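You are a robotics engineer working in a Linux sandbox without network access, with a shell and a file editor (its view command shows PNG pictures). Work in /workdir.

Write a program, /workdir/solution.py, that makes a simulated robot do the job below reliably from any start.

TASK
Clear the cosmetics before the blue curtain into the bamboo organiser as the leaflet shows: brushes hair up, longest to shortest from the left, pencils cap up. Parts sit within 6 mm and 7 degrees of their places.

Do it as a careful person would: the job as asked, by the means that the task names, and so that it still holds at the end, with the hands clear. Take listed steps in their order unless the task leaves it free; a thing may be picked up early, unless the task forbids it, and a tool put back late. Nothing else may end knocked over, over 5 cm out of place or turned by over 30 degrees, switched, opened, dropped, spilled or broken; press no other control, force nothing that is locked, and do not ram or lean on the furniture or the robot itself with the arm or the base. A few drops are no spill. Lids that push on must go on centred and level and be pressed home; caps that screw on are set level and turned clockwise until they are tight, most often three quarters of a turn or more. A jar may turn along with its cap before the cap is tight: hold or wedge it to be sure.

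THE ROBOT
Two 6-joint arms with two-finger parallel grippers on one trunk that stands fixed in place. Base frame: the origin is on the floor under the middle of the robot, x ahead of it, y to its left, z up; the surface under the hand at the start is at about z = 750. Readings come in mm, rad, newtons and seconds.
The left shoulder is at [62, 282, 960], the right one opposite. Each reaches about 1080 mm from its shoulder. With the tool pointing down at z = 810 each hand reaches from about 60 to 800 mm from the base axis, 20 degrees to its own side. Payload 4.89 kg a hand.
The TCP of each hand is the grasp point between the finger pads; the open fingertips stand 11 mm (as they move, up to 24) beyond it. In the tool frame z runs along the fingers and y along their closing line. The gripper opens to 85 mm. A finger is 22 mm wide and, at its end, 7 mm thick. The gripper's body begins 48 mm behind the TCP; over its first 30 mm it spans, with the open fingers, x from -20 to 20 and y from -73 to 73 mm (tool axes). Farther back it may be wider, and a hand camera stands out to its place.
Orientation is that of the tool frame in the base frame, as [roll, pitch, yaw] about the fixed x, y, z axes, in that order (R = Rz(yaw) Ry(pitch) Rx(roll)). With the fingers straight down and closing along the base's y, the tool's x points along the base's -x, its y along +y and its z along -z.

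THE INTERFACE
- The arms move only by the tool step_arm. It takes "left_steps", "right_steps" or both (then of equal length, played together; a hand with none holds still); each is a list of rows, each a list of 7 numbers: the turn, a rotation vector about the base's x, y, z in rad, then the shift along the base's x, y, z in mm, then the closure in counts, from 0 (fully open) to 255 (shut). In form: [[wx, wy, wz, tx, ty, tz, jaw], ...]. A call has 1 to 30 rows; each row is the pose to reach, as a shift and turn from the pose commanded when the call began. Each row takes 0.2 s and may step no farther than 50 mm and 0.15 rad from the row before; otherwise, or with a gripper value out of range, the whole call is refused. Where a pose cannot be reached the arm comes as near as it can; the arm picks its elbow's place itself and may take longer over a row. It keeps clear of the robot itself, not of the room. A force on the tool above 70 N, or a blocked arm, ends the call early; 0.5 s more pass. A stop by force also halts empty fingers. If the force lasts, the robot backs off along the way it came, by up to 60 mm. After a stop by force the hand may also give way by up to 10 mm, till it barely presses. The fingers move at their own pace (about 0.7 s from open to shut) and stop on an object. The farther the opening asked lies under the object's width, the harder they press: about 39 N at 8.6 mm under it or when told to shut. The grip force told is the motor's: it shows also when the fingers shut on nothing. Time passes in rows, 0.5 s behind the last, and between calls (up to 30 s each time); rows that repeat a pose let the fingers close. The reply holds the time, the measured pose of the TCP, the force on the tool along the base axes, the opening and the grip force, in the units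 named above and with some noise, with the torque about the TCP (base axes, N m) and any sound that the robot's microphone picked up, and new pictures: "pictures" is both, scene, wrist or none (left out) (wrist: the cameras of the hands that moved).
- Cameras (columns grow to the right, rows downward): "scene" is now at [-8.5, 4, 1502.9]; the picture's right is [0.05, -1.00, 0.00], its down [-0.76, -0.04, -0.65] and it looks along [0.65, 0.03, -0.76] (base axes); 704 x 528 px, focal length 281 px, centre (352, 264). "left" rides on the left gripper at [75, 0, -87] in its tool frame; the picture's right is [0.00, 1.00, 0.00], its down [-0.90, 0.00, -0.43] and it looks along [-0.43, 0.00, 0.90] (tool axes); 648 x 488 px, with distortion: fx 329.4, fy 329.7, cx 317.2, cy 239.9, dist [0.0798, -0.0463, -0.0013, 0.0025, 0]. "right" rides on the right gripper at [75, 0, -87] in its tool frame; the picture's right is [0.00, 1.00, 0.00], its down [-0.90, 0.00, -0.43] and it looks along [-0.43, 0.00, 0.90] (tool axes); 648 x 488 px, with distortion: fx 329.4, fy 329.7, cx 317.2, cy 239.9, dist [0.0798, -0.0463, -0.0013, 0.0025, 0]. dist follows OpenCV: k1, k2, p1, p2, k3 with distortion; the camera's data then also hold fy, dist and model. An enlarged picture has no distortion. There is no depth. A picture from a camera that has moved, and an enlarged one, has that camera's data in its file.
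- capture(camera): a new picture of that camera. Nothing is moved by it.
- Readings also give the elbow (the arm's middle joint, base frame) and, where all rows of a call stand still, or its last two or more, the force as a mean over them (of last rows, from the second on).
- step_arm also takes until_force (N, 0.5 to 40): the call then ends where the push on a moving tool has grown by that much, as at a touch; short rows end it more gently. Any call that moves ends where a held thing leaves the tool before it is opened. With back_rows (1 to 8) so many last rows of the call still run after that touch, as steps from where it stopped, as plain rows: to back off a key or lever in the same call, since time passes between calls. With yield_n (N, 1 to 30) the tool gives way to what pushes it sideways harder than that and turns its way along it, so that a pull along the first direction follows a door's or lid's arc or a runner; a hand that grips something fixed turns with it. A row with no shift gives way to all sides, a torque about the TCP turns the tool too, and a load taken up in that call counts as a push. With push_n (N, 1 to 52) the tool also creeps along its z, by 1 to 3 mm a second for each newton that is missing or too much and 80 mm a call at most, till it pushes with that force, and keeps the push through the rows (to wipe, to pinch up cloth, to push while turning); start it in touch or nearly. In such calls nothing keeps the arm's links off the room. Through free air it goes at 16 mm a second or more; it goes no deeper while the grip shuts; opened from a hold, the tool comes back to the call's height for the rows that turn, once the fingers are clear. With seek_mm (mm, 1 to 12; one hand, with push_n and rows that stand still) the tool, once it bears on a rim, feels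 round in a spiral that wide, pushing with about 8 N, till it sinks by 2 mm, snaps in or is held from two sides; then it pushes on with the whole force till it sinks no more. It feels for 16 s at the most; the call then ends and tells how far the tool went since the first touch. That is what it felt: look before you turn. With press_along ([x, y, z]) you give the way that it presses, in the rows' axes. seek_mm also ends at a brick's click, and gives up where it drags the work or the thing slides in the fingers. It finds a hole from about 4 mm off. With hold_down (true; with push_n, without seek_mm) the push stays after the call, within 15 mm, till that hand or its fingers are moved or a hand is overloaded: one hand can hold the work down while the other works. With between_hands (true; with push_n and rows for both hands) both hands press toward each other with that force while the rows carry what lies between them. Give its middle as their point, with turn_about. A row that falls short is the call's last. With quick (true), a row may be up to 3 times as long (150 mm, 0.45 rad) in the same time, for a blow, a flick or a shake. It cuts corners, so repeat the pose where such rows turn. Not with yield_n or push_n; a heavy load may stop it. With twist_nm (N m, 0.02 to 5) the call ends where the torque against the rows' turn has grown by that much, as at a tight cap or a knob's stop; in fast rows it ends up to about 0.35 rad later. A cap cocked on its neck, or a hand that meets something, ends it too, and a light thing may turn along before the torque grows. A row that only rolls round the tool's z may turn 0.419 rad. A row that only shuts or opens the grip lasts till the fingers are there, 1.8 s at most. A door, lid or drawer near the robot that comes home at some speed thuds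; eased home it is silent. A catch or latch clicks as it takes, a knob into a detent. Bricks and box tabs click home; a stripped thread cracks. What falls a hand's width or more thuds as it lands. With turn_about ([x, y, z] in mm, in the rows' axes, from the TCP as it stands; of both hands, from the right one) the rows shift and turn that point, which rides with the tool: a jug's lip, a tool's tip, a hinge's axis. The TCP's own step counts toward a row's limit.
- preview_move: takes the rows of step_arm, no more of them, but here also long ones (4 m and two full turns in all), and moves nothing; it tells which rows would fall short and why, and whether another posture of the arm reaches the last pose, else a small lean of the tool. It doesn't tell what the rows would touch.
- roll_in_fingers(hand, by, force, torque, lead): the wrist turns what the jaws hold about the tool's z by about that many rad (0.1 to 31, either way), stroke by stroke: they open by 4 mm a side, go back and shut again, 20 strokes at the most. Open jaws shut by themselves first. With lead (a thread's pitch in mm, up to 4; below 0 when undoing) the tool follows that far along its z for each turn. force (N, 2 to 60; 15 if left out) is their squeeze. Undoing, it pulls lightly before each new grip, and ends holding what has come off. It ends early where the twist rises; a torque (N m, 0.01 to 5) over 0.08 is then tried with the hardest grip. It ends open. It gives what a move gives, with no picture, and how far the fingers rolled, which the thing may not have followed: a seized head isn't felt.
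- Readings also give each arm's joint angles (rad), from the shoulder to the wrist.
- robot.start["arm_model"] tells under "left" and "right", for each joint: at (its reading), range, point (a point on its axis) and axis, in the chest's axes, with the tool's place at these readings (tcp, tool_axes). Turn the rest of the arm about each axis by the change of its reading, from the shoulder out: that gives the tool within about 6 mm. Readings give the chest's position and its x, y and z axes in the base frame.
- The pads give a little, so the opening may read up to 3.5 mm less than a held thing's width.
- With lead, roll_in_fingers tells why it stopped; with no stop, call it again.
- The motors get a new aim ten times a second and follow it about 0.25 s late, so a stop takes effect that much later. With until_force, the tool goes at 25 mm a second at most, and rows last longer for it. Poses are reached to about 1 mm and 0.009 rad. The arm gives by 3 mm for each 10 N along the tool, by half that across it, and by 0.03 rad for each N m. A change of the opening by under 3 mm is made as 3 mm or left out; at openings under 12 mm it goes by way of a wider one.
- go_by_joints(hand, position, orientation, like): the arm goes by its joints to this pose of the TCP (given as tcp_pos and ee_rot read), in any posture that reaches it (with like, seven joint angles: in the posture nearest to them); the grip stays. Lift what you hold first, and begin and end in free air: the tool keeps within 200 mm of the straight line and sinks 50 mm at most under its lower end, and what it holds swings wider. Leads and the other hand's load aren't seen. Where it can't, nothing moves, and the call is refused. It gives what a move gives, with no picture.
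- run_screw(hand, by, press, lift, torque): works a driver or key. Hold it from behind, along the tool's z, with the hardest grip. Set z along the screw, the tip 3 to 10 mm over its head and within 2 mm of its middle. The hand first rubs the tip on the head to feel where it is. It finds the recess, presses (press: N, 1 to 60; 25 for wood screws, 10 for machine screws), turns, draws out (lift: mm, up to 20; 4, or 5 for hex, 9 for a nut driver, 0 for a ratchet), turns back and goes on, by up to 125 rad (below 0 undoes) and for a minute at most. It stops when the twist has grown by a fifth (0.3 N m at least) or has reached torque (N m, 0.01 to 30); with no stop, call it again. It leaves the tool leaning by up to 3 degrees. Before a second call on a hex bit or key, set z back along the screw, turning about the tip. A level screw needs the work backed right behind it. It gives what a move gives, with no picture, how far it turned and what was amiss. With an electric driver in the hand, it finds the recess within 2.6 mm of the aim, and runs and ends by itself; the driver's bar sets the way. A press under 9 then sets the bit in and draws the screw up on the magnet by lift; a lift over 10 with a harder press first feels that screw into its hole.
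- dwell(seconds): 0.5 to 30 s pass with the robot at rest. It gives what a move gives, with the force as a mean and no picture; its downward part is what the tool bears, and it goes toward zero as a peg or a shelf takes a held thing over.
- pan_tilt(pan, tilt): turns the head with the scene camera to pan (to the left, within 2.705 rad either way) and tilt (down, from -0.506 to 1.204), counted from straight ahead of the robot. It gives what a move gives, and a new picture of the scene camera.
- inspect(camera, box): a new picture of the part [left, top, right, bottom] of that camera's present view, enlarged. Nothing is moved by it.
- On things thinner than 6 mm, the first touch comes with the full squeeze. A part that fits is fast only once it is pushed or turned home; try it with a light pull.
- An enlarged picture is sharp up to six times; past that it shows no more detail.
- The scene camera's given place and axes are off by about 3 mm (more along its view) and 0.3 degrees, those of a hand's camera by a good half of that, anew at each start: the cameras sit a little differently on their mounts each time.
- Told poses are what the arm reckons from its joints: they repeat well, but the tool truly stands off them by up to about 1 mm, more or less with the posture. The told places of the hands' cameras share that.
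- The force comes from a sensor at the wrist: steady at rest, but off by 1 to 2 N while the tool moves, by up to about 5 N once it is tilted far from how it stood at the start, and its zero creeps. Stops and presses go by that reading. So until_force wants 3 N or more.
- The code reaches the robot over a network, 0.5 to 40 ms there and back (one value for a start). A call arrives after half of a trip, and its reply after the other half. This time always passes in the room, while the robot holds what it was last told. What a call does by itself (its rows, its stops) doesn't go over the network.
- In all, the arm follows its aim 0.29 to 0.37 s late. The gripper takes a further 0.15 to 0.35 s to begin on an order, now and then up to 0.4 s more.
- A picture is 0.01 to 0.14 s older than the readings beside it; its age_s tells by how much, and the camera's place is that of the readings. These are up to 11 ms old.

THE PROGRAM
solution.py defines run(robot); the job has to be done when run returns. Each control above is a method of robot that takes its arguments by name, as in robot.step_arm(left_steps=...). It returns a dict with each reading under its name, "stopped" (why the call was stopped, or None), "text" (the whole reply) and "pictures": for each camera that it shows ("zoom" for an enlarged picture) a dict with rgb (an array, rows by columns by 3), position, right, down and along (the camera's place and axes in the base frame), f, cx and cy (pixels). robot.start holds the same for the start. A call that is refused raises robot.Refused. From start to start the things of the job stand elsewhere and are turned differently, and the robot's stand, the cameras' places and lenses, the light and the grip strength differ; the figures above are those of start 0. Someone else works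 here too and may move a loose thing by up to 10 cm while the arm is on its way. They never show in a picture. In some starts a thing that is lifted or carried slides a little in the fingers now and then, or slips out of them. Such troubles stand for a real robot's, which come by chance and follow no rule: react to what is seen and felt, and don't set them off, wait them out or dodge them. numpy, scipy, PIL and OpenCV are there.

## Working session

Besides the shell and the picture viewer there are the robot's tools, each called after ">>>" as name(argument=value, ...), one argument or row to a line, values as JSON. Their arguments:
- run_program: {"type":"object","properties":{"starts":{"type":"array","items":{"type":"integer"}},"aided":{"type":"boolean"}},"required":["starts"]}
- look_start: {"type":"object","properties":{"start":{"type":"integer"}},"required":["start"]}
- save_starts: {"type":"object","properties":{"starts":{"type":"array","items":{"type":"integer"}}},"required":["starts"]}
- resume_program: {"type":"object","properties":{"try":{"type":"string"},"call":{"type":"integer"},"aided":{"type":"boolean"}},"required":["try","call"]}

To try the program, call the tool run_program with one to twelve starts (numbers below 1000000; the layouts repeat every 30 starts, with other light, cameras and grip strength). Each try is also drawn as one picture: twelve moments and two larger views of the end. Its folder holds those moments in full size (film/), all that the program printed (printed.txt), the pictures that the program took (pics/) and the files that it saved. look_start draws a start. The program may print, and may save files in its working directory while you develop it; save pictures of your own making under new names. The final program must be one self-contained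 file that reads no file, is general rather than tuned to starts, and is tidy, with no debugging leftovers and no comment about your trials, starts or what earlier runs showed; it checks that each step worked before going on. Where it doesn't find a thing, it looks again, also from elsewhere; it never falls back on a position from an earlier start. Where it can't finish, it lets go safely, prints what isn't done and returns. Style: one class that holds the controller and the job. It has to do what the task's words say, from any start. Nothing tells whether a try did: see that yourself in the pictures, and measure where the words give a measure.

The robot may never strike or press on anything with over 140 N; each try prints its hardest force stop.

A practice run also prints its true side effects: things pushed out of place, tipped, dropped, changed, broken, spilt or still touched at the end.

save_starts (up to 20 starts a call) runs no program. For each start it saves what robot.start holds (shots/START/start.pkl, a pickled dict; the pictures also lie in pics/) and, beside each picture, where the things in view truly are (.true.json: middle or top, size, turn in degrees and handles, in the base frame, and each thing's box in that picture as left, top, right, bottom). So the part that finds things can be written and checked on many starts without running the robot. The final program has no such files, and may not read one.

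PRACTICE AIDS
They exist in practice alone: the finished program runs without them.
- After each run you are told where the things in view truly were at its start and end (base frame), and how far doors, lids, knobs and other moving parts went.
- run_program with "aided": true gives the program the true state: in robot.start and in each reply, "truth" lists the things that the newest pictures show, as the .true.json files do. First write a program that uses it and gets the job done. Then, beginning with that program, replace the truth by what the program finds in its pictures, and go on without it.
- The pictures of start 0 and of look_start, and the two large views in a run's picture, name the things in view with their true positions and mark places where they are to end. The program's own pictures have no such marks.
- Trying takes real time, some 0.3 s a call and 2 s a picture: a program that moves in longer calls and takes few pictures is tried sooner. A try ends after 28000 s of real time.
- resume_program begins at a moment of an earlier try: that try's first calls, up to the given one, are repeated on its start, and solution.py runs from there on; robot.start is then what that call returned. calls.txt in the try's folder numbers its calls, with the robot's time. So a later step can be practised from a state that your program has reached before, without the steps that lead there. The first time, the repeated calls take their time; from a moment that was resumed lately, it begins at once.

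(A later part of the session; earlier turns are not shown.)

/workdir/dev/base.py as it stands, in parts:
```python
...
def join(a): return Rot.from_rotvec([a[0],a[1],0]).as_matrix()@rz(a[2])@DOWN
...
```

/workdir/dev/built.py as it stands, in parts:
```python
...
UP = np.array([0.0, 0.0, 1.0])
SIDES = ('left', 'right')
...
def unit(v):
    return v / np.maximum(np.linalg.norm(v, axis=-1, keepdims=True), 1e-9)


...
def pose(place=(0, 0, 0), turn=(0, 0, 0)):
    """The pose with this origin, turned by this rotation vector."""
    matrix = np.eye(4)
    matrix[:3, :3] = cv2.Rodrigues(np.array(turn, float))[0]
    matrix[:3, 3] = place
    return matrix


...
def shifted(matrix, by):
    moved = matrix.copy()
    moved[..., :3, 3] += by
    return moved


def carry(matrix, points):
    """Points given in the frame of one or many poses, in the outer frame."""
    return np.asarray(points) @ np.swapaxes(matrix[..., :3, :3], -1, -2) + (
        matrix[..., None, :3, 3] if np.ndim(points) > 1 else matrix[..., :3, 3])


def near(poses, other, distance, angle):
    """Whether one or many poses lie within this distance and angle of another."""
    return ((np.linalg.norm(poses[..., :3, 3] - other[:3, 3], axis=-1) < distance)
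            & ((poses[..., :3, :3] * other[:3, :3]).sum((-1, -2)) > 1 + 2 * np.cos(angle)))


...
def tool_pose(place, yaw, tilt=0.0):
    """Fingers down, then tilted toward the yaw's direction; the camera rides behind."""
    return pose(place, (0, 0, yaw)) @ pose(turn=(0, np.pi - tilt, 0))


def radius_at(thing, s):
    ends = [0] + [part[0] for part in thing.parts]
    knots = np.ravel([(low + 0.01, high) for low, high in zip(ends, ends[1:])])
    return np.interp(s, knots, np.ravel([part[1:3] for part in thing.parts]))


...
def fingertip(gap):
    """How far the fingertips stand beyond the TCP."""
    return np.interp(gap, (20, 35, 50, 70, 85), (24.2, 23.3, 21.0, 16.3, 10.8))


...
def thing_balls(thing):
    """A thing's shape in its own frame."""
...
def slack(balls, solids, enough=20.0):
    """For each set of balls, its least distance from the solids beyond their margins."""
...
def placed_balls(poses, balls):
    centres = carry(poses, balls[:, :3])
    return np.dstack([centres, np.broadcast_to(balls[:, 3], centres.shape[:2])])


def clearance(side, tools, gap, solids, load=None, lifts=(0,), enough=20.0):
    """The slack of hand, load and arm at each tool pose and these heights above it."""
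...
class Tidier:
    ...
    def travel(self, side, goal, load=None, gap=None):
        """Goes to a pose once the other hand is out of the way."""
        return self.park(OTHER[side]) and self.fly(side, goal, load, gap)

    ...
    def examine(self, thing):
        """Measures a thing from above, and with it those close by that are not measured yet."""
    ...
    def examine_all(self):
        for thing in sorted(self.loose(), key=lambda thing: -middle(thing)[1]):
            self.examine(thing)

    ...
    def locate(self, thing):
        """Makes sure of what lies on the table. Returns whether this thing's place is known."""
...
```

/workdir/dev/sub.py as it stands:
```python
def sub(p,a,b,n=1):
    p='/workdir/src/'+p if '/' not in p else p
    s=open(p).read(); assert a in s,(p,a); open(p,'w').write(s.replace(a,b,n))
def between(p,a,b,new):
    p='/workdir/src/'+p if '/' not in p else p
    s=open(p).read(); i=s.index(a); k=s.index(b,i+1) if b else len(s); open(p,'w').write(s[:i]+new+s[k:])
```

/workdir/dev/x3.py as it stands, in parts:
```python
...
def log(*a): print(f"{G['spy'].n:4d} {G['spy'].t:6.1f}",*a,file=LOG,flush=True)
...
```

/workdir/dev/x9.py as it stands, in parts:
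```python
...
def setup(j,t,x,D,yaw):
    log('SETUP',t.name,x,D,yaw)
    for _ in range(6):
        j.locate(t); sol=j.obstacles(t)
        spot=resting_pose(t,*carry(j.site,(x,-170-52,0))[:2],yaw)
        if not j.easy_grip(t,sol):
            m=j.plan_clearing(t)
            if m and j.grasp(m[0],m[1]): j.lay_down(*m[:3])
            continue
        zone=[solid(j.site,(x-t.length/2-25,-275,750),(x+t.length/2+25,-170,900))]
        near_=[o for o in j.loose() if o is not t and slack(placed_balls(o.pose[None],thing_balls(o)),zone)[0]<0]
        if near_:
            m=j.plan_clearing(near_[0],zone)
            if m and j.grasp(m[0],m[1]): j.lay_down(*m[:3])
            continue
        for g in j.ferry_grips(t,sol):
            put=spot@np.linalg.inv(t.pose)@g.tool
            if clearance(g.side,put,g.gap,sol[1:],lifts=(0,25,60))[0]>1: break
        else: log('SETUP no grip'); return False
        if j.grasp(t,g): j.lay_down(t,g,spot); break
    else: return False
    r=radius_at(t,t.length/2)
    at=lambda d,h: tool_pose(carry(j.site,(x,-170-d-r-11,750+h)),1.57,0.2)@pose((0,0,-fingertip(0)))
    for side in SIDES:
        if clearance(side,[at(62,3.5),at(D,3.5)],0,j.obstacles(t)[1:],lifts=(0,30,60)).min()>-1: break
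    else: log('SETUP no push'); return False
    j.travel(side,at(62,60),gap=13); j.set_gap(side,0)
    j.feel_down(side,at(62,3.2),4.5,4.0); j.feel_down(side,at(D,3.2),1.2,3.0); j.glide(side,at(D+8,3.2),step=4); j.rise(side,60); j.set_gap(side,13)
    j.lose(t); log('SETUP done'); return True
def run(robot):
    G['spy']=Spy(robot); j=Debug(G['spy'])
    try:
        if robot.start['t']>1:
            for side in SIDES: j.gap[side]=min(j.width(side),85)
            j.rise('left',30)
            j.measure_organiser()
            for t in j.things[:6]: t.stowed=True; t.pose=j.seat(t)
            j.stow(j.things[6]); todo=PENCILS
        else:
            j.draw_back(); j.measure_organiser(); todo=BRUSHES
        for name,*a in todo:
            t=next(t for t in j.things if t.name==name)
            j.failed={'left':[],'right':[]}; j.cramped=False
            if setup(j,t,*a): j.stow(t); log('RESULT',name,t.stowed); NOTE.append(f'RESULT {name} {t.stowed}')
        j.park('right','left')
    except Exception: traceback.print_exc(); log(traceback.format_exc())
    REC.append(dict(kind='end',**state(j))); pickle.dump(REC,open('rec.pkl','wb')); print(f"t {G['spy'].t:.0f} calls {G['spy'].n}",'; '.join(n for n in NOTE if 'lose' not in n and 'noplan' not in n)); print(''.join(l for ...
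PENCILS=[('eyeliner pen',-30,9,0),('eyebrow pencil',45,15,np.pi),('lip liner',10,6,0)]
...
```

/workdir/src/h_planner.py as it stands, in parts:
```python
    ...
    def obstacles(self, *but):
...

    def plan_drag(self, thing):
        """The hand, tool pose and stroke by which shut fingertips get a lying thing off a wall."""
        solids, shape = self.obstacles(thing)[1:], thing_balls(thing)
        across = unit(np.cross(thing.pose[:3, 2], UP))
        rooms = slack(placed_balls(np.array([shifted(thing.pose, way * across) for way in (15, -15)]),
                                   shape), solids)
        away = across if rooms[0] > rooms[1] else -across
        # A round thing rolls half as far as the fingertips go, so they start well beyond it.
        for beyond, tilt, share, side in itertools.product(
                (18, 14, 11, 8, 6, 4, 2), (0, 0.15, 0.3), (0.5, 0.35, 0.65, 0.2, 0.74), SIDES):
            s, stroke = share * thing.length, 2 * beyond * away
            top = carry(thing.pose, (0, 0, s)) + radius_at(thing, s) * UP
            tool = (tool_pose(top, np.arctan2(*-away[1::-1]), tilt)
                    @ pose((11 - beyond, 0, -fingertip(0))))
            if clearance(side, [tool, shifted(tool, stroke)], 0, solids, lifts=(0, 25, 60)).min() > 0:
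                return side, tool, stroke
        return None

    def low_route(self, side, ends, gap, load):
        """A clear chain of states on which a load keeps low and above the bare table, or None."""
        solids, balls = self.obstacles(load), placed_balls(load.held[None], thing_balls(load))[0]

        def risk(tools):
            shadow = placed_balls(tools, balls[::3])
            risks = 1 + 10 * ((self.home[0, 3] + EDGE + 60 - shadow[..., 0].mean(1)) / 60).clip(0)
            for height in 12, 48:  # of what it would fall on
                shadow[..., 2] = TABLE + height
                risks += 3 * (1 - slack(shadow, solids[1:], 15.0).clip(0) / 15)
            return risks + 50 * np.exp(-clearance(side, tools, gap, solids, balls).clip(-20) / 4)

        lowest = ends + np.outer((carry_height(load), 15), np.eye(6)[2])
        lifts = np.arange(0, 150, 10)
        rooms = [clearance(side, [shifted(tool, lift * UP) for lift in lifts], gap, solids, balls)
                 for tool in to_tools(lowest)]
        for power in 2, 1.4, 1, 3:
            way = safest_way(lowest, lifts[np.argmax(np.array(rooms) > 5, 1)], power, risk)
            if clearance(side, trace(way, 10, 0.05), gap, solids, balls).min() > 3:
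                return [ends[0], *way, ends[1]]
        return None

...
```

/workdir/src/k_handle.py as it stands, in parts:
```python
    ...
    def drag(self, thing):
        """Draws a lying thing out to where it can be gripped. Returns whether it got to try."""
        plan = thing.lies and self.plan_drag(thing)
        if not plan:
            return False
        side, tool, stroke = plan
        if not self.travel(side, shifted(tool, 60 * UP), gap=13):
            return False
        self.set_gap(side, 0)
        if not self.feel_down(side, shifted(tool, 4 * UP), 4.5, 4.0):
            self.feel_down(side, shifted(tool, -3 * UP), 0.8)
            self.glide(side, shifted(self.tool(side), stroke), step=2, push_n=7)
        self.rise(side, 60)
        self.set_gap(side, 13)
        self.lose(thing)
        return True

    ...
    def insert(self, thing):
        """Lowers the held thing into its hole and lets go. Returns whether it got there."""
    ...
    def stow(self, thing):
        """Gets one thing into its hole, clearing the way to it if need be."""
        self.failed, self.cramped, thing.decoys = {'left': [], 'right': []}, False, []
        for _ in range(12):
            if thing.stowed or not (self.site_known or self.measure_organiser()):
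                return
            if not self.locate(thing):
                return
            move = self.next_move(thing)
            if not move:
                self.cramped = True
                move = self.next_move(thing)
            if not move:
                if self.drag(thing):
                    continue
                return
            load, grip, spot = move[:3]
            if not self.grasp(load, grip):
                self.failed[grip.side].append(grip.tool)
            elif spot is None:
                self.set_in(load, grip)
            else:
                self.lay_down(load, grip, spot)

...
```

>>> run_program(
  starts=[8,21],
  aided=true,
)

```text
start 8: the program ran to its end; ended at 1457 s after 678 calls; force stops 0; side effects: none; picture: runs/042_start8/film.png
truly, at the start (base frame, mm): bamboo organiser middle [612.0, 365.0, 783.0], turned -90.0 degrees; face cream jar middle [746.0, -70.0, 770.0], turned -70.0 degrees; cleansing balm jar middle [748.0, -144.0, 767.0], turned -90.0 degrees; face powder jar middle [726.0, -216.0, 769.0], turned -100.0 degrees; foundation bottle middle [742.0, -18.0, 777.0], turned -84.0 degrees; toner bottle middle [566.0, -374.0, 827.0], turned 80.0 degrees; lotion pump bottle middle [759.0, -376.0, 822.0], turned -113.0 degrees; lip balm middle [577.0, 52.0, 757.0], turned -174.0 degrees; eyeliner pen middle [588.0, -130.0, 754.0], turned -19.0 degrees; eyebrow pencil middle [682.0, 162.0, 755.0], turned 58.0 degrees; lip liner middle [621.0, -10.0, 754.0], turned -173.0 degrees; powder brush middle [668.0, -101.0, 757.0], turned 120.0 degrees; eyeliner brush middle [654.0, 83.0, 753.0], turned -37.0 degrees; eyebrow brush middle [699.0, 19.0, 756.0], turned -85.0 degrees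; blush brush middle [731.0, -279.0, 757.0], turned 160.0 degrees; lip brush middle [590.0, -279.0, 753.0], turned 179.0 degrees
truly, at the end (base frame, mm): bamboo organiser middle [612.0, 365.0, 783.0], turned -90.0 degrees; face cream jar middle [746.0, -70.0, 770.0], turned -70.0 degrees; cleansing balm jar middle [748.0, -144.0, 767.0], turned -90.0 degrees; face powder jar middle [726.0, -216.0, 769.0], turned -100.0 degrees; foundation bottle middle [742.0, -18.0, 777.0], turned -84.0 degrees; toner bottle middle [566.0, -374.0, 827.0], turned 80.0 degrees; lotion pump bottle middle [759.0, -376.0, 822.0], turned -113.0 degrees; lip balm middle [577.0, 52.0, 757.0], turned -174.0 degrees; eyeliner pen middle [588.0, -130.0, 754.0], turned -19.0 degrees; eyebrow pencil middle [563.0, -32.0, 755.0], turned 27.0 degrees; lip liner middle [621.0, -10.0, 754.0], turned -173.0 degrees; powder brush middle [694.0, 371.0, 847.0], turned 45.0 degrees; eyeliner brush middle [690.0, 342.0, 842.0], turned 90.0 degrees; eyebrow brush middle [688.0, 307.0, 841.0], turned 90.0 degrees; blush brush middle [609.0, 180.0, 758.0], turned -85.0 degrees; lip brush middle [590.0, -279.0, 753.0], turned 179.0 degrees
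PLAN eyeliner brush at [   7.7 -185.5  752.9] heading 0 ('left', ([618.6, 179.1, 779.8,  89.8,   8.6,   0. ]), ([  0.1, -28. ,   0. ])) 0.1s
 349  629.4 DRAGPLAN eyebrow brush at [   2.6 -176.6  755.8] heading 179 ('left', ([663.9, 175.7, 782.9,  88.4,  17.1,   0. ]), ([ -0.2, -12. ,   0. ])) 0.2s
 366  670.5 DRAGPLAN eyebrow brush at [   2.5 -180.8  755.8] heading 179 ('left', ([613.3, 181.4, 785.5,  88.3,  -0. ,   0. ]), ([ -0.4, -16. ,   0. ])) 0.1s
 382  710.2 DRAGPLAN eyebrow brush at [   2.2 -191.6  755.8] heading 179 ('left', ([613.1, 180.7, 785.5,  88.4,  -0. ,   0. ]), ([ -0.7, -36. ,   0. ])) 0.0s
 473  904.8 DRAGPLAN blush brush at [  -3.5 -180.5  757.2] heading -178 ('left', ([568.8, 176. , 787.8,  91.9,  17.1,   0. ]), ([  0.9, -22. ,  -0. ])) 0.1s
 490  944.8 DRAGPLAN blush brush at [  -2.9 -185.1  757.2] heading -177 ('left', ([569.2, 177.6, 789.9,  92.6,  17.1,   0. ]), ([  1.9, -35.9,  -0. ])) 0.0s
 507  987.4 DRAGPLAN blush brush at [  -3.1 -185.2  757.2] heading -177 ('left', ([569. , 177.5, 789.9,  92.7,  17.1,   0. ]), ([  2. , -35.9,  -0. ])) 0.0s
 524 1029.0 DRAGPLAN blush brush at [  -3.  -185.   757.2] heading -177 ('left', ([569. , 177.7, 789.9,  92.6,  17.1,   0. ]), ([  1.9, -35.9,  -0. ])) 0.0s
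 541 1071.3 DRAGPLAN blush brush at [  -3.  -185.   757.2] heading -177 ('left', ([569.1, 177.7, 789.9,  92.6,  17.1,  -0. ]), ([  2. , -35.9,  -0. ])) 0.0s
 558 1115.4 DRAGPLAN blush brush at [  -3.  -185.1  757.2] heading -177 ('left', ([569.1, 177.6, 789.9,  92.7,  17.1,   0. ]), ([  2. , -35.9,  -0. ])) 0.0s
 575 1159.4 DRAGPLAN blush brush at [  -3.  -185.2  757.2] heading -177 ('left', ([569. , 177.5, 789.9,  92.7,  17.1,   0. ]), ([  2. , -35.9,  -0. ])) 0.0s
 592 1203.6 DRAGPLAN blush brush at [  -3.1 -185.   757.2] heading -177 ('left', ([569. , 177.6, 789.9,  92.7,  17.1,   0. ]), ([  2. , -35.9,  -0. ])) 0.1s
 609 1248.3 DRAGPLAN blush brush at [  -3.2 -185.3  757.2] heading -177 ('left', ([568.8, 177.3, 789.9,  92.7,  17.1,   0. ]), ([  2. , -35.9,  -0. ])) 0.0s
 626 1291.9 DRAGPLAN blush brush at [  -3.3 -185.   757.2] heading -177 ('left', ([568.7, 177.7, 789.9,  92.6,  17.1,   0. ]), ([  2. , -35.9,  -0. ])) 0.0s
 643 1335.8 DRAGPLAN blush brush at [  -3.5 -185.3  757.2] heading -177 ('left', ([568.5, 177.4, 789.9,  92.7,  17.1,   0. ]), ([  2. , -35.9,  -0. ])) 0.0s
 660 1379.5 DRAGPLAN blush brush at [  -3.4 -185.1  757.2] heading -177 ('left', ([568.6, 177.5, 789.9,  92.7,  17.1,   0. ]), ([  2. , -35.9,  -0. ])) 0.0s

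start 21: the program ran to its end; ended at 1031 s after 575 calls; force stops 0; side effects: none; picture: runs/042_start21/film.png
truly, at the start (base frame, mm): bamboo organiser middle [662.0, 365.0, 783.0], turned -90.0 degrees; face cream jar middle [807.0, -84.0, 770.0], turned -70.0 degrees; cleansing balm jar middle [640.0, -394.0, 767.0], turned 31.0 degrees; face powder jar middle [783.0, -216.0, 769.0], turned -94.0 degrees; foundation bottle middle [792.0, -18.0, 777.0], turned -84.0 degrees; toner bottle middle [825.0, -433.0, 827.0], turned -54.0 degrees; lotion pump bottle middle [831.0, -339.0, 822.0], turned -90.0 degrees; lip balm middle [699.0, 35.0, 757.0], turned -174.0 degrees; eyeliner pen middle [623.0, -146.0, 754.0], turned -20.0 degrees; eyebrow pencil middle [768.0, 162.0, 755.0], turned 65.0 degrees; lip liner middle [602.0, -11.0, 754.0], turned -178.0 degrees; powder brush middle [702.0, -105.0, 757.0], turned 113.0 degrees; eyeliner brush middle [704.0, 83.0, 753.0], turned -37.0 degrees; eyebrow brush middle [749.0, 19.0, 756.0], turned -85.0 degrees; blush brush middle [781.0, -279.0, 757.0], turned 160.0 degrees; lip brush middle [689.0, -277.0, 753.0], turned 147.0 degrees
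truly, at the end (base frame, mm): bamboo organiser middle [662.0, 365.0, 783.0], turned -90.0 degrees; face cream jar middle [807.0, -84.0, 770.0], turned -70.0 degrees; cleansing balm jar middle [640.0, -394.0, 767.0], turned 31.0 degrees; face powder jar middle [783.0, -216.0, 769.0], turned -94.0 degrees; foundation bottle middle [792.0, -18.0, 777.0], turned -84.0 degrees; toner bottle middle [825.0, -433.0, 827.0], turned -54.0 degrees; lotion pump bottle middle [632.0, 94.0, 822.0], turned -88.0 degrees; lip balm middle [699.0, 35.0, 757.0], turned -174.0 degrees; eyeliner pen middle [623.0, -146.0, 754.0], turned -20.0 degrees; eyebrow pencil middle [654.0, -205.0, 755.0], turned 87.0 degrees; lip liner middle [602.0, -11.0, 754.0], turned -178.0 degrees; powder brush middle [743.0, 371.0, 847.0], turned 45.0 degrees; eyeliner brush middle [743.0, 338.0, 842.0], turned 100.0 degrees; eyebrow brush middle [740.0, 308.0, 841.0], turned 90.0 degrees; blush brush middle [781.0, -279.0, 757.0], turned 160.0 degrees; lip brush middle [689.0, -277.0, 753.0], turned 147.0 degrees
t 1031 calls 575 RESULT powder brush True; RESULT eyeliner brush True; RESULT eyebrow brush True; grasp lotion pump bottle failed@490; grasp lotion pump bottle failed@493; grasp lotion pump bottle failed@496; grasp lotion pump bottle failed@499; grasp lotion pump bottle failed@502; grasp lotion pump bottle failed@505; grasp lotion pump bottle failed@508; grasp lotion pump bottle failed@511; grasp lotion pump bottle failed@514; grasp lotion pump bottle failed@517; grasp lotion pump bottle failed@520; grasp lotion pump bottle failed@523; grasp lotion pump bottle failed@526; grasp lotion pump bottle failed@529; grasp lotion pump bottle failed@532; grasp lotion pump bottle failed@535; grasp lotion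 pump bottle failed@538; grasp lotion pump bottle failed@541; grasp lotion pump bottle failed@544; grasp lotion pump bottle failed@547; grasp lotion pump bottle failed@550; grasp lotion pump bottle failed@553; grasp lotion pump bottle failed@556; grasp lotion pump bottle failed@559; grasp lotion pump bottle failed@562; grasp lotion pump bottle failed@565; grasp lotion pump bottle failed@568; grasp lotion pump bottle failed@571; grasp lotion pump bottle failed@574
 153  260.6 DRAGPLAN powder brush at [  -6.9 -182.3  757.5] heading -174 ('left', ([610.7, 178.1, 790.2,  95.3,  17.1,   0. ]), ([  3.6, -35.8,  -0. ])) 0.0s
 232  419.4 DRAGPLAN eyeliner brush at [   9.4 -180.3  753.1] heading -1 ('left', ([670.8, 178.5, 778.9,  89. ,   8.5,  -0. ]), ([ -0.1, -16. ,   0. ])) 0.1s
 249  451.0 DRAGPLAN eyeliner brush at [   9.9 -177.5  753.1] heading 0 ('left', ([671.4, 179.2, 778.6,  89.8,   8.5,   0. ]), ([  0.1, -12. ,   0. ])) 0.2s
 274  502.5 DRAGPLAN eyeliner brush at [   9.8 -184.1  753.1] heading -1 ('left', ([712.7, 175.9, 779.9,  88.1,  17.1,   0. ]), ([ -0.7, -28. ,   0. ])) 0.1s
 299  556.4 DRAGPLAN eyeliner brush at [   9.1 -190.9  753.1] heading 1 ('left', ([618.6, 180.5, 778. ,  90.6,  -0. ,   0. ]), ([  0.7, -36. ,   0. ])) 0.0s
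 376  708.6 DRAGPLAN eyebrow brush at [   2.9 -176.4  756. ] heading 179 ('left', ([714.8, 176.1, 782.9,  88.5,  17.1,   0. ]), ([ -0.2, -12. ,   0. ])) 0.2s
 393  747.7 DRAGPLAN eyebrow brush at [   2.7 -180.6  756. ] heading 179 ('left', ([664.1, 181.7, 785.5,  88.4,  -0. ,   0. ]), ([ -0.3, -16. ,   0. ])) 0.1s
 409  785.8 DRAGPLAN eyebrow brush at [   2.1 -192.2  756. ] heading 179 ('left', ([663.8, 180.1, 785.5,  88.5,  -0. ,   0. ]), ([ -0.7, -36. ,   0. ])) 0.0s
```

```bash
cd /workdir; awk '$1>=455 && $1<=500' runs/042_start21/log.txt | sed 's/array//g' | cut -c1-190 | head -60; echo; awk '$1>=490 && $1<=508' runs/042_start8/log.txt | grep -E "DRAG|feel|stop|fit_resting blush" | sed 's/array//g' | cut -c1-190
```

```text
 455  881.3    feel (5.0, 6.0) False left to go [ 0.6  0.8 -0.7] F [-0.6  1.2  1.7]
 456  881.3    organiser [-1.5  0.5  0. ] yaw 1.5 sup 0.93 [660.  365.8  -0.4]
 458  885.7    stop stopped in row 15 (left hand): the force on the tool changed by as muc [] [716.8 307.  909. ] [-0.6  0.9  1.5] 11.2
 458  885.7    feel (1.2, 4.0) True left to go [-0.  -0.3  5.6] F [-0.6  0.9  1.5]
 461  890.7    stop stopped in row 12 (left hand): the force on the tool changed by as muc [] [718.4 307.5 910. ] [-0.4  1.2  1.6] 11.2
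 461  890.7    feel (1.2, 4.0) True left to go [-0.4  0.2  6.6] F [-0.4  1.2  1.6]
 464  896.5    feel (1.2, 4.0) False left to go [ 0.2 -0.4 -0.1] F [-0.2  0.8  1.4]
 465  899.5    feel (4.0, 7.0) False left to go [-0.3 -0.5  0.2] F [-0.5  0.9  1.1]
 466  902.1    stop stopped in row 10 (left hand): the force on the tool changed by as muc [] [714.4 307.9 851.1] [-0.5  0.8  2.4] 11.2
 466  902.1    feel (0.8, 3.0) True left to go [-0.4  0.6  9.7] F [-0.5  0.8  2.4]
 467  903.4    RELEASE eyebrow brush foot [-2.1  0.7  1.8] lean [-0.2 -0. ]
 467  903.4 INSERT eyebrow brush True w 17.9 85.1
 469  904.9    fit_leaning eyebrow brush  d [ 0.   0.9 -0. ] score 0.75 share 1.00 true-est [ 1.9 -0.2  0.9] tilt 0 yaw 90.0
 469  904.9 WITHDRAW eyebrow brush None w 17.9 85.1
 469  904.9 RESULT eyebrow brush True
 469  904.9 SETUP blush brush 0 10 3.141592653589793
 472  913.3    fit_resting lotion pump bottle (8, False) d [-0.3  0.   0. ] score 0.57 share 0.63 true-est [  0.4  -1.3 -10.5] tilt 0 yaw -90.0
 475  921.0    feel (4.5, 4.0) False left to go [-0.2 -0.   0. ] F [ 0.5 -0.5  0. ]
 476  923.2 GRASP lotion pump bottle True w 17.9 49.6
 480  937.2    feel (5.0, 6.0) False left to go [ 0.2  0.1 -0.3] F [ 0.8 -0.3 -2.4]
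 481  937.2    HELD lotion pump bottle foot [ 8.2  1.6 -0.8] swing 5 tilt 5 true 1 score 0.64
 482  940.0    feel (2.5, 4.0) False left to go [ 0.6 -0.6  0.9] F [ 0.7 -0.7 -2. ]
 483  942.6    stop stopped in row 11 (right hand): the force on the tool changed by as mu [] [626.   95.1 841.4] [ 0.7 -0.3  0.2] 49.6
 483  942.6    feel (0.8,) True left to go [-0.2 -0.5  5.4] F [ 0.7 -0.3  0.2]
 486  946.2 LAY_DOWN lotion pump bottle None w 17.9 63.6
 489  956.1    fit_resting lotion pump bottle (8, True) d [-1.9 -0.4  0. ] score 0.58 share 0.64 true-est [  2.8  -1.2 -10.5] tilt 0 yaw -88.0
 490  956.1    fit_resting lotion pump bottle (1.5, False) d [0.1 0.  0. ] score 0.52 share 0.63 true-est [  2.7  -1.2 -10.5] tilt 0 yaw -88.0
 490  956.1    fit_resting lotion pump bottle (7, False) d [0.1 0.  0. ] score 0.52 share 0.63 true-est [  2.7  -1.2 -10.5] tilt 0 yaw -88.0
 490  956.1    nozzle_turn lotion pump bottle None
 490  956.1 GRASP lotion pump bottle False w 85.1 63.6
 492  958.6    fit_resting lotion pump bottle (8, True) d [ 0.5 -0.2  0. ] score 0.62 share 0.65 true-est [  2.2  -1.  -10.5] tilt 0 yaw -88.0
 493  958.6    fit_resting lotion pump bottle (1.5, False) d [-0.1 -0.2  0. ] score 0.55 share 0.64 true-est [  2.3  -0.8 -10.5] tilt 0 yaw -88.0
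 493  958.6    fit_resting lotion pump bottle (7, False) d [-0.1 -0.2  0. ] score 0.55 share 0.64 true-est [  2.3  -0.8 -10.5] tilt 0 yaw -88.0
 493  958.6    nozzle_turn lotion pump bottle None
 493  958.6 GRASP lotion pump bottle False w 85.1 63.6
 495  961.1    fit_resting lotion pump bottle (8, True) d [-0.3  0.1  0. ] score 0.62 share 0.64 true-est [  2.6  -0.9 -10.5] tilt 0 yaw -88.0
 496  961.1    fit_resting lotion pump bottle (1.5, False) d [ 0.6 -0.1  0. ] score 0.57 share 0.63 true-est [  2.   -0.8 -10.5] tilt 0 yaw -88.0
 496  961.1    fit_resting lotion pump bottle (7, False) d [0.8 0.  0. ] score 0.57 share 0.63 true-est [  1.8  -0.9 -10.5] tilt 0 yaw -88.0
 496  961.1    nozzle_turn lotion pump bottle None
 496  961.1 GRASP lotion pump bottle False w 85.1 63.6
 498  963.6    fit_resting lotion pump bottle (8, True) d [-0.7  0.2  0. ] score 0.62 share 0.64 true-est [  2.4  -1.1 -10.5] tilt 0 yaw -88.0
 499  963.6    fit_resting lotion pump bottle (1.5, False) d [0.8 0.  0. ] score 0.60 share 0.64 true-est [  1.6  -1.1 -10.5] tilt 0 yaw -88.0
 499  963.6    fit_resting lotion pump bottle (7, False) d [0.8 0.  0. ] score 0.60 share 0.64 true-est [  1.6  -1.1 -10.5] tilt 0 yaw -88.0
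 499  963.6    nozzle_turn lotion pump bottle None
 499  963.6 GRASP lotion pump bottle False w 85.1 63.6

 490  944.8    fit_resting blush brush (1.5, False) d [ 0.  -0.4  0.1] score 0.80 share 1.00 true-est [ 2.  -0.2  1. ] tilt 89 yaw -85.0
 490  944.8    fit_resting blush brush (7, False) d [ 0.  -0.4  0.1] score 0.80 share 1.00 true-est [ 2.  -0.2  1. ] tilt 89 yaw -85.0
 490  944.8 DRAGPLAN blush brush at [  -2.9 -185.1  757.2] heading -177 ('left', ([569.2, 177.6, 789.9,  92.6,  17.1,   0. ]), ([  1.9, -35.9,  -0. ])) 0.0s
 494  968.2    feel (4.5, 4.0) False left to go [ 0.1 -0.3  0.6] F [-0.1 -0.5  0.5]
 495  970.2    stop stopped in row 7 (left hand): the force on the tool changed by as much [] [569.4 177.3 792.1] [-0.4 -0.8  1.3] 0.0
 495  970.2    feel (0.8,) True left to go [ 0.2 -0.3  5.2] F [-0.4 -0.8  1.3]
 498  977.1 DRAG blush brush True w 12.8 24.9
 506  987.4    fit_resting blush brush (8, True) d [ 0.   0.5 -0. ] score 0.78 share 1.00 true-est [2.1 0.1 1. ] tilt 89 yaw -85.0
 507  987.4    fit_resting blush brush (1.5, False) d [ 0.  -0.2  0.1] score 0.80 share 1.00 true-est [ 2.2 -0.1  1. ] tilt 89 yaw -85.0
 507  987.4    fit_resting blush brush (7, False) d [ 0.  -0.2  0.1] score 0.80 share 1.00 true-est [ 2.2 -0.1  1. ] tilt 89 yaw -85.0
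 507  987.4 DRAGPLAN blush brush at [  -3.1 -185.2  757.2] heading -177 ('left', ([569. , 177.5, 789.9,  92.7,  17.1,   0. ]), ([  2. , -35.9,  -0. ])) 0.0s
```

```bash
cd /workdir; python3 - <<'E'
import sys; sys.path.insert(0,'dev')
from sub import sub, between
between('src/h_planner.py','    def plan_drag(','    def low_route(','''    def plan_drag(self, thing):
        """The hand, tool pose and stroke by which shut fingertips get a lying thing off a wall."""
        solids = self.obstacles(thing)[1:]
        across = unit(np.cross(thing.pose[:3, 2], UP))
        aside = np.array([shifted(thing.pose, way * across) for way in (15, -15)])
        rooms = slack(placed_balls(aside, thing_balls(thing)), solids)
        away = across if rooms[0] > rooms[1] else -across
        for tool, stroke in drag_options(thing, away):
            for side in SIDES:
                ends = [tool, shifted(tool, stroke)]
                if (not any(near(tool, tried, 3, 0.05) for tried in self.failed[side])
                        and clearance(side, ends, 0, solids, lifts=(0, 25, 60)).min() > 0):
                    return side, tool, stroke
        return None

''')
open('src/e_plan.py','a').write('''

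def drag_options(thing, away):
    """Yields tool poses that set shut fingertips on a lying thing, with strokes, best first.

    A round thing rolls half as far as the fingertips go, so they start well beyond it.
    """
    places = 0.5 * thing.length, 0.35 * thing.length, thing.grip[1], 0.2 * thing.length
    choices = itertools.product((18, 14, 11, 8, 6, 4, 2), (0, 0.15, 0.3), places)
    for beyond, tilt, s in sorted(choices, key=lambda choice: 25 * choice[1] - choice[0]):
        top = carry(thing.pose, (0, 0, s)) + radius_at(thing, s) * UP
        tool = tool_pose(top, np.arctan2(-away[1], -away[0]), tilt)
        yield tool @ pose((11 - beyond, 0, -fingertip(0))), 2 * beyond * away
''')
sub('src/k_handle.py','''        side, tool, stroke = plan
        if not self.travel(side, shifted(tool, 60 * UP), gap=13):
            return False
''','''        side, tool, stroke = plan
        self.failed[side].append(tool)  # so that it is not repeated if it achieves nothing
        if not self.travel(side, shifted(tool, 60 * UP), gap=13):
            return True
''')
sub('src/k_handle.py','''                self.failed[grip.side].append(grip.tool)
''','''                self.failed[grip.side].append(grip.tool)
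                self.examine(load)
''')
sub('dev/x9.py','j.locate(t); sol=','j.locate(t); j.examine_all(); sol=')
sub('dev/x9.py',"log('SETUP',t.name,x,D,yaw)\n    for _ in range(6)","log('SETUP',t.name,x,D,yaw)\n    for _ in range(8)")
sub('dev/x9.py',"""'; '.join(n for n in NOTE if 'lose' not in n and 'noplan' not in n)); print(''.join(l for l in open('log.txt') if 'DRAGPLAN' in l).replace('array',''))""","""'; '.join(n for n in NOTE if 'lose' not in n and 'noplan' not in n))""")
E
dev/build.sh dev/x3.py dev/x9.py; sed -n '/def drag(/,/def look_at_hole/p' src/k_handle.py
```

```text
    def drag(self, thing):
        """Draws a lying thing out to where it can be gripped. Returns whether it got to try."""
        plan = thing.lies and self.plan_drag(thing)
        if not plan:
            return False
        side, tool, stroke = plan
        self.failed[side].append(tool)  # so that it is not repeated if it achieves nothing
        if not self.travel(side, shifted(tool, 60 * UP), gap=13):
            return True
        self.set_gap(side, 0)
        if not self.feel_down(side, shifted(tool, 4 * UP), 4.5, 4.0):
            self.feel_down(side, shifted(tool, -3 * UP), 0.8)
            self.glide(side, shifted(self.tool(side), stroke), step=2, push_n=7)
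        self.rise(side, 60)
        self.set_gap(side, 13)
        self.lose(thing)
        return True

    def look_at_hole(self, thing):
```

>>> run_program(
  starts=[8,21],
  aided=true,
)

```text
start 8: the program ran to its end; ended at 1891 s after 958 calls; force stops 0; side effects: none; picture: runs/043_start8/film.png
truly, at the start (base frame, mm): bamboo organiser middle [612.0, 365.0, 783.0], turned -90.0 degrees; face cream jar middle [746.0, -70.0, 770.0], turned -70.0 degrees; cleansing balm jar middle [748.0, -144.0, 767.0], turned -90.0 degrees; face powder jar middle [726.0, -216.0, 769.0], turned -100.0 degrees; foundation bottle middle [742.0, -18.0, 777.0], turned -84.0 degrees; toner bottle middle [566.0, -374.0, 827.0], turned 80.0 degrees; lotion pump bottle middle [759.0, -376.0, 822.0], turned -113.0 degrees; lip balm middle [577.0, 52.0, 757.0], turned -174.0 degrees; eyeliner pen middle [588.0, -130.0, 754.0], turned -19.0 degrees; eyebrow pencil middle [682.0, 162.0, 755.0], turned 58.0 degrees; lip liner middle [621.0, -10.0, 754.0], turned -173.0 degrees; powder brush middle [668.0, -101.0, 757.0], turned 120.0 degrees; eyeliner brush middle [654.0, 83.0, 753.0], turned -37.0 degrees; eyebrow brush middle [699.0, 19.0, 756.0], turned -85.0 degrees; blush brush middle [731.0, -279.0, 757.0], turned 160.0 degrees; lip brush middle [590.0, -279.0, 753.0], turned 179.0 degrees
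truly, at the end (base frame, mm): bamboo organiser middle [612.0, 365.0, 783.0], turned -90.0 degrees; face cream jar middle [746.0, -70.0, 770.0], turned -70.0 degrees; cleansing balm jar middle [748.0, -144.0, 767.0], turned -90.0 degrees; face powder jar middle [726.0, -216.0, 769.0], turned -100.0 degrees; foundation bottle middle [742.0, -18.0, 777.0], turned -84.0 degrees; toner bottle middle [566.0, -374.0, 827.0], turned 80.0 degrees; lotion pump bottle middle [759.0, -376.0, 822.0], turned -113.0 degrees; lip balm middle [636.0, 359.0, 792.0], turned 180.0 degrees; eyeliner pen middle [588.0, -130.0, 754.0], turned -19.0 degrees; eyebrow pencil middle [563.0, -31.0, 755.0], turned 27.0 degrees; lip liner middle [666.0, 190.0, 754.0], turned 2.0 degrees; powder brush middle [694.0, 371.0, 847.0], turned 180.0 degrees; eyeliner brush middle [693.0, 341.0, 842.0], turned -80.0 degrees; eyebrow brush middle [688.0, 306.0, 841.0], turned 179.0 degrees; blush brush middle [688.0, 277.0, 837.0], turned -140.0 degrees; lip brush middle [692.0, 243.0, 831.0], turned -60.0 degrees
t 1891 calls 958 RESULT powder brush True; grasp eyeliner brush failed@203; RESULT eyeliner brush True; RESULT eyebrow brush True; RESULT blush brush True; RESULT lip brush True; RESULT eyeshadow brush True; RESULT lip balm True; RESULT lip liner False

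start 21: the program ran to its end; ended at 1688 s after 841 calls; force stops 0; side effects: none; picture: runs/043_start21/film.png
truly, at the start (base frame, mm): bamboo organiser middle [662.0, 365.0, 783.0], turned -90.0 degrees; face cream jar middle [807.0, -84.0, 770.0], turned -70.0 degrees; cleansing balm jar middle [640.0, -394.0, 767.0], turned 31.0 degrees; face powder jar middle [783.0, -216.0, 769.0], turned -94.0 degrees; foundation bottle middle [792.0, -18.0, 777.0], turned -84.0 degrees; toner bottle middle [825.0, -433.0, 827.0], turned -54.0 degrees; lotion pump bottle middle [831.0, -339.0, 822.0], turned -90.0 degrees; lip balm middle [699.0, 35.0, 757.0], turned -174.0 degrees; eyeliner pen middle [623.0, -146.0, 754.0], turned -20.0 degrees; eyebrow pencil middle [768.0, 162.0, 755.0], turned 65.0 degrees; lip liner middle [602.0, -11.0, 754.0], turned -178.0 degrees; powder brush middle [702.0, -105.0, 757.0], turned 113.0 degrees; eyeliner brush middle [704.0, 83.0, 753.0], turned -37.0 degrees; eyebrow brush middle [749.0, 19.0, 756.0], turned -85.0 degrees; blush brush middle [781.0, -279.0, 757.0], turned 160.0 degrees; lip brush middle [689.0, -277.0, 753.0], turned 147.0 degrees
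truly, at the end (base frame, mm): bamboo organiser middle [662.0, 365.0, 783.0], turned -90.0 degrees; face cream jar middle [807.0, -84.0, 770.0], turned -70.0 degrees; cleansing balm jar middle [640.0, -394.0, 767.0], turned 31.0 degrees; face powder jar middle [783.0, -216.0, 769.0], turned -94.0 degrees; foundation bottle middle [792.0, -18.0, 777.0], turned -84.0 degrees; toner bottle middle [825.0, -433.0, 827.0], turned -54.0 degrees; lotion pump bottle middle [711.0, -30.0, 822.0], turned -117.0 degrees; lip balm middle [633.0, 45.0, 757.0], turned 168.0 degrees; eyeliner pen middle [623.0, -146.0, 754.0], turned -20.0 degrees; eyebrow pencil middle [654.0, -205.0, 755.0], turned 87.0 degrees; lip liner middle [719.0, 144.0, 754.0], turned 87.0 degrees; powder brush middle [743.0, 371.0, 847.0], turned -180.0 degrees; eyeliner brush middle [740.0, 342.0, 842.0], turned -81.0 degrees; eyebrow brush middle [739.0, 307.0, 841.0], turned 180.0 degrees; blush brush middle [739.0, 276.0, 837.0], turned -150.0 degrees; lip brush middle [742.0, 244.0, 831.0], turned -60.0 degrees
t 1688 calls 841 RESULT powder brush True; grasp eyeliner brush failed@267; RESULT eyeliner brush True; RESULT eyebrow brush True; RESULT blush brush True; RESULT lip brush True; RESULT eyeshadow brush True
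```

```bash
cd /workdir; for r in 8 21; do grep -E "DRAGPLAN|SETUP [a-z]* (brush|balm|liner)|SETUP no|RESULT" runs/043_start$r/log.txt | sed 's/array//g' | cut -c1-150 ; echo; done; tail -40 runs/043_start8/log.txt | sed 's/array//g' | cut -c1-160 | grep -v "other"
```

```text
  26   38.3 SETUP powder brush 0 11 3.141592653589793
 150  249.7 DRAGPLAN powder brush at [ -11.7 -182.7  757.4] heading -174 ('left', ([551.1, 180.8, 789.3,  95.3,  -0. ,   0. ]), ([  2.8, -27.9,  -0. ]
 192  335.8 RESULT powder brush True
 192  335.8 SETUP eyeliner brush 10 3 0
 267  466.1 DRAGPLAN eyeliner brush at [   8.8 -189.4  753. ] heading -0 ('left', ([619.6, 179.2, 780.4,  89.5,   8.5,   0. ]), ([ -0., -36.,   0.])) 
 323  569.1 RESULT eyeliner brush True
 323  569.1 SETUP eyebrow brush 0 6 3.141592653589793
 360  645.7 DRAGPLAN eyebrow brush at [   2.4 -176.8  755.9] heading 179 ('left', ([613.1, 181.5, 785.5,  88.5,  -0. ,   0. ]), ([-0.2, -8. ,  0. ])) 
 377  687.4 DRAGPLAN eyebrow brush at [   2.5 -184.1  755.9] heading 179 ('right', ([613.3, 181.2, 785.5,  88.3,  -0. ,   0. ]), ([ -0.5, -22. ,   0. 
 433  807.1 RESULT eyebrow brush True
 433  807.1 SETUP blush brush 0 10 3.141592653589793
 470  889.8 DRAGPLAN blush brush at [  -4.1 -181.1  757.3] heading -177 ('left', ([606.8, 181.2, 788.2,  92.7,  -0. ,   0. ]), ([  0.9, -16. ,  -0. ])
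 508  978.1 RESULT blush brush True
 508  978.1 SETUP lip brush 10 4 3.141592653589793
 545 1053.9 DRAGPLAN lip brush at [   7.2 -174.8  753.7] heading -179 ('left', ([571.7, 180.4, 781.1,  90.9,  -0. ,   0. ]), ([ 0.1, -4. , -0. ])) 0.2
 562 1086.1 DRAGPLAN lip brush at [   7.8 -178.2  753.7] heading -178 ('right', ([572.3, 180.7, 781.1,  91.2,  -0. ,   0. ]), ([  0.4, -12. ,  -0. ]))
 601 1160.5 DRAGPLAN lip brush at [   8.9 -189.4  753.7] heading -178 ('left', ([573.1, 177.6, 781.9,  91.4,   8.5,   0. ]), ([  1.2, -36. ,  -0. ])) 
 655 1265.6 RESULT lip brush True
 655 1265.6 SETUP eyeshadow brush 20 5 3.141592653589793
 692 1342.3 DRAGPLAN eyeshadow brush at [   9.  -175.4  755.1] heading -177 ('left', ([581.7, 181.2, 783.7,  92.1,  -0. ,   0. ]), ([ 0.4, -8. , -0. ]
 709 1383.8 DRAGPLAN eyeshadow brush at [  10.1 -182.5  755.1] heading -177 ('right', ([582.4, 180.9, 783.7,  92.3,  -0. ,   0. ]), ([  1.1, -22. ,  -
 749 1478.6 RESULT eyeshadow brush True
 749 1478.6 SETUP lip balm 45 7 0
 783 1542.7 DRAGPLAN lip balm at [  43.9 -178.4  757.3] heading -0 ('left', ([631.6, 179.9, 788.1,  89.4,  -0. ,   0. ]), ([-0., -8.,  0.])) 0.2s
 800 1588.7 DRAGPLAN lip balm at [  43.3 -186.5  757.3] heading -0 ('right', ([631. , 178.7, 788.1,  89.5,  -0. ,   0. ]), ([ -0., -22.,   0.])) 0.1s
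 854 1708.1 RESULT lip balm True
 854 1708.1 SETUP lip liner 55 5 3.141592653589793
 957 1887.9 RESULT lip liner False

  26   38.1 SETUP powder brush 0 11 3.141592653589793
 153  262.3 DRAGPLAN powder brush at [  -7.2 -182.1  757.4] heading -174 ('left', ([606.2, 181.3, 789.3,  95.2,  -0. ,   0. ]), ([  2.8, -27.9,  -0. ]
 195  346.8 RESULT powder brush True
 195  346.8 SETUP eyeliner brush 10 3 0
 240  441.9 DRAGPLAN eyeliner brush at [   9.3 -184.5  753. ] heading -1 ('left', ([618.8, 181.7, 778. ,  88.5,  -0. ,   0. ]), ([ -0.4, -22. ,   0. ]
 299  541.0 RESULT eyeliner brush True
 299  541.0 SETUP eyebrow brush 0 6 3.141592653589793
 336  617.5 DRAGPLAN eyebrow brush at [   2.8 -177.2  755.9] heading 178 ('left', ([663.9, 181.1, 785.5,  87.8,  -0. ,   0. ]), ([-0.2, -8. ,  0. ])) 
 352  655.7 DRAGPLAN eyebrow brush at [   1.9 -184.1  755.9] heading 178 ('right', ([663.2, 181.1, 785.5,  87.8,  -0. ,   0. ]), ([ -0.7, -22. ,   0. 
 408  772.6 RESULT eyebrow brush True
 408  772.6 SETUP blush brush 0 10 3.141592653589793
 485  942.8 DRAGPLAN blush brush at [  -1.8 -180.4  757.3] heading -177 ('left', ([628.7, 180.3, 788.6,  92.3,  -0. ,   0. ]), ([  0.8, -16. ,  -0. ])
 539 1053.9 RESULT blush brush True
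 539 1053.9 SETUP lip brush 10 4 3.141592653589793
 577 1135.9 DRAGPLAN lip brush at [  10.4 -176.   753.7] heading -180 ('left', ([625.2, 180.2, 781.1,  89.6,  -0. ,   0. ]), ([ 0., -4., -0.])) 0.2s
 593 1166.3 DRAGPLAN lip brush at [  10.8 -179.6  753.7] heading -180 ('right', ([625.6, 180.5, 781.1,  89.7,  -0. ,   0. ]), ([  0., -12.,  -0.])) 0.
 612 1204.0 DRAGPLAN lip brush at [  11.3 -191.2  753.7] heading -180 ('left', ([672.6, 177.3, 781.8,  89.8,   8.6,  -0. ]), ([  0.2, -36. ,  -0. ])) 
 650 1281.8 RESULT lip brush True
 650 1281.8 SETUP eyeshadow brush 20 5 3.141592653589793
 688 1362.9 DRAGPLAN eyeshadow brush at [  12.7 -174.3  755.1] heading -178 ('left', ([635.8, 180.8, 783.7,  91.2,  -0. ,   0. ]), ([ 0.1, -4. , -0. ]
 705 1402.8 DRAGPLAN eyeshadow brush at [  13.  -177.7  755.1] heading -179 ('right', ([636. , 181.6, 783.7,  90.9,  -0. ,   0. ]), ([  0.3, -12. ,  -
 732 1468.6 DRAGPLAN eyeshadow brush at [  12.7 -187.9  755.1] heading -178 ('left', ([635.6, 176.1, 783.7,  91.5,  -0. ,   0. ]), ([  0.8, -22. ,  -0
 786 1579.5 RESULT eyeshadow brush True
 786 1579.5 SETUP lip balm 45 7 0
 802 1606.3 SETUP no push
 802 1606.3 SETUP lip liner 55 5 3.141592653589793
 839 1680.5 SETUP no push

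 896 1793.6 scan found []
 896 1793.6 search 3 found ['lip liner'] missing []
 898 1796.2    fit_resting lip liner (8, True) d [-0.   0.  -0.3] score 0.48 share 1.00 true-est [-11.7 558.3  -0.2] tilt 90 yaw 2.0
 899 1796.2    fit_resting lip liner (1.5, False) d [-0.   0.7 -1.2] score 0.27 share 1.00 true-est [-10.6 559.2  -0.2] tilt 90 yaw 2.0
 899 1796.2    fit_resting lip liner (7, False) d [-0.   3.3  0. ] score 0.27 share 1.00 true-est [ -8.6 557.2  -0.2] tilt 90 yaw 2.0
 902 1804.7    fit_resting lip liner (8, True) d [-0.  -1.   8.4] score 0.43 share 1.00 true-est [-15.5 550.5  -0.2] tilt 90 yaw 2.0
 902 1804.7    fit_resting lip liner (8, True) d [-0.  0.  0.] score 0.43 share 1.00 true-est [-15.5 550.5  -0.2] tilt 90 yaw 2.0
 903 1804.7    fit_resting lip liner (1.5, False) d [-0.  -0.5  0.3] score 0.25 share 1.00 true-est [-16.1 550.4  -0.2] tilt 90 yaw 2.0
 903 1804.7    fit_resting lip liner (7, False) d [-0.   0.2  0.3] score 0.26 share 1.00 true-est [-15.4 550.2  -0.2] tilt 90 yaw 2.0
 906 1813.1    fit_resting lip liner (8, True) d [ 0.   0.  11.4] score 0.48 share 1.00 true-est [-15.5 547.3  -0.2] tilt 90 yaw 2.0
 906 1813.1    fit_resting lip liner (8, True) d [0. 0. 0.] score 0.48 share 1.00 true-est [-15.5 547.3  -0.2] tilt 90 yaw 2.0
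 907 1813.1    fit_resting lip liner (1.5, False) d [-0.   0.3 -0. ] score 0.31 share 1.00 true-est [-15.3 547.2  -0.2] tilt 90 yaw 2.0
 907 1813.1    fit_resting lip liner (7, False) d [-0.   0.3 -0. ] score 0.31 share 1.00 true-est [-15.3 547.2  -0.2] tilt 90 yaw 2.0
 910 1821.5    fit_resting lip liner (8, True) d [-0.  -1.1  8.9] score 0.43 share 1.00 true-est [-15.7 550.   -0.2] tilt 90 yaw 2.0
 910 1821.5    fit_resting lip liner (8, True) d [0. 0. 0.] score 0.43 share 1.00 true-est [-15.7 550.   -0.2] tilt 90 yaw 2.0
 911 1821.5    fit_resting lip liner (1.5, False) d [-0.  -0.6 -0.4] score 0.25 share 1.00 true-est [-16.1 550.6  -0.2] tilt 90 yaw 2.0
 911 1821.5    fit_resting lip liner (7, False) d [-0.   1.7 -0.1] score 0.26 share 1.00 true-est [-14.1 549.6  -0.2] tilt 90 yaw 2.0
 911 1821.5 LOSE lip liner
 911 1821.5 SURVEY  None w 85.1 85.1
 917 1824.6 search 1 found [] missing ['lip liner']
 924 1839.9 scan found []
 924 1839.9 search 3 found [] missing ['lip liner']
 924 1839.9 SURVEY  None w 85.1 85.1
 930 1843.7 search 1 found [] missing ['lip liner']
 936 1855.7 scan found []
 936 1855.7 search 3 found [] missing ['lip liner']
 936 1855.7 SURVEY  None w 85.1 85.1
 942 1859.1 search 1 found [] missing ['lip liner']
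 948 1870.2 scan found []
 948 1870.2 search 3 found ['lip liner'] missing []
 951 1879.3    fit_resting lip liner (8, True) d [-0.   7.2 -1.6] score 0.53 share 0.48 true-est [ 81.2 323.8  -0.2] tilt 90 yaw 2.0
 951 1879.3    fit_resting lip liner (8, True) d [ 0. -0.  0.] score 0.53 share 0.48 true-est [ 81.2 323.8  -0.2] tilt 90 yaw 2.0
 951 1879.3 LOSE lip liner
 951 1879.3 SURVEY  None w 85.1 85.1
 953 1882.9    fit_leaning lip liner  d [-2.4 -7.5 -0.7] score 0.15 share 1.00 true-est [ 31.5 -29.8 -45.5] tilt 90 yaw 2.0
 955 1885.3    fit_leaning lip liner  d [-0.  0.  0.] score 0.36 share 0.00 true-est [ 29.1 -37.2 -46.2] tilt 90 yaw 2.0
 957 1887.9    fit_leaning lip liner  d [-2.8  8.3 -0.9] score 0.18 share 1.00 true-est [ 31.9 -45.5 -45.3] tilt 90 yaw 2.0
 957 1887.9 LOSE lip liner
 957 1887.9 CHECK_HOLES  None w 85.1 85.1
 957 1887.9 RESULT lip liner False
```

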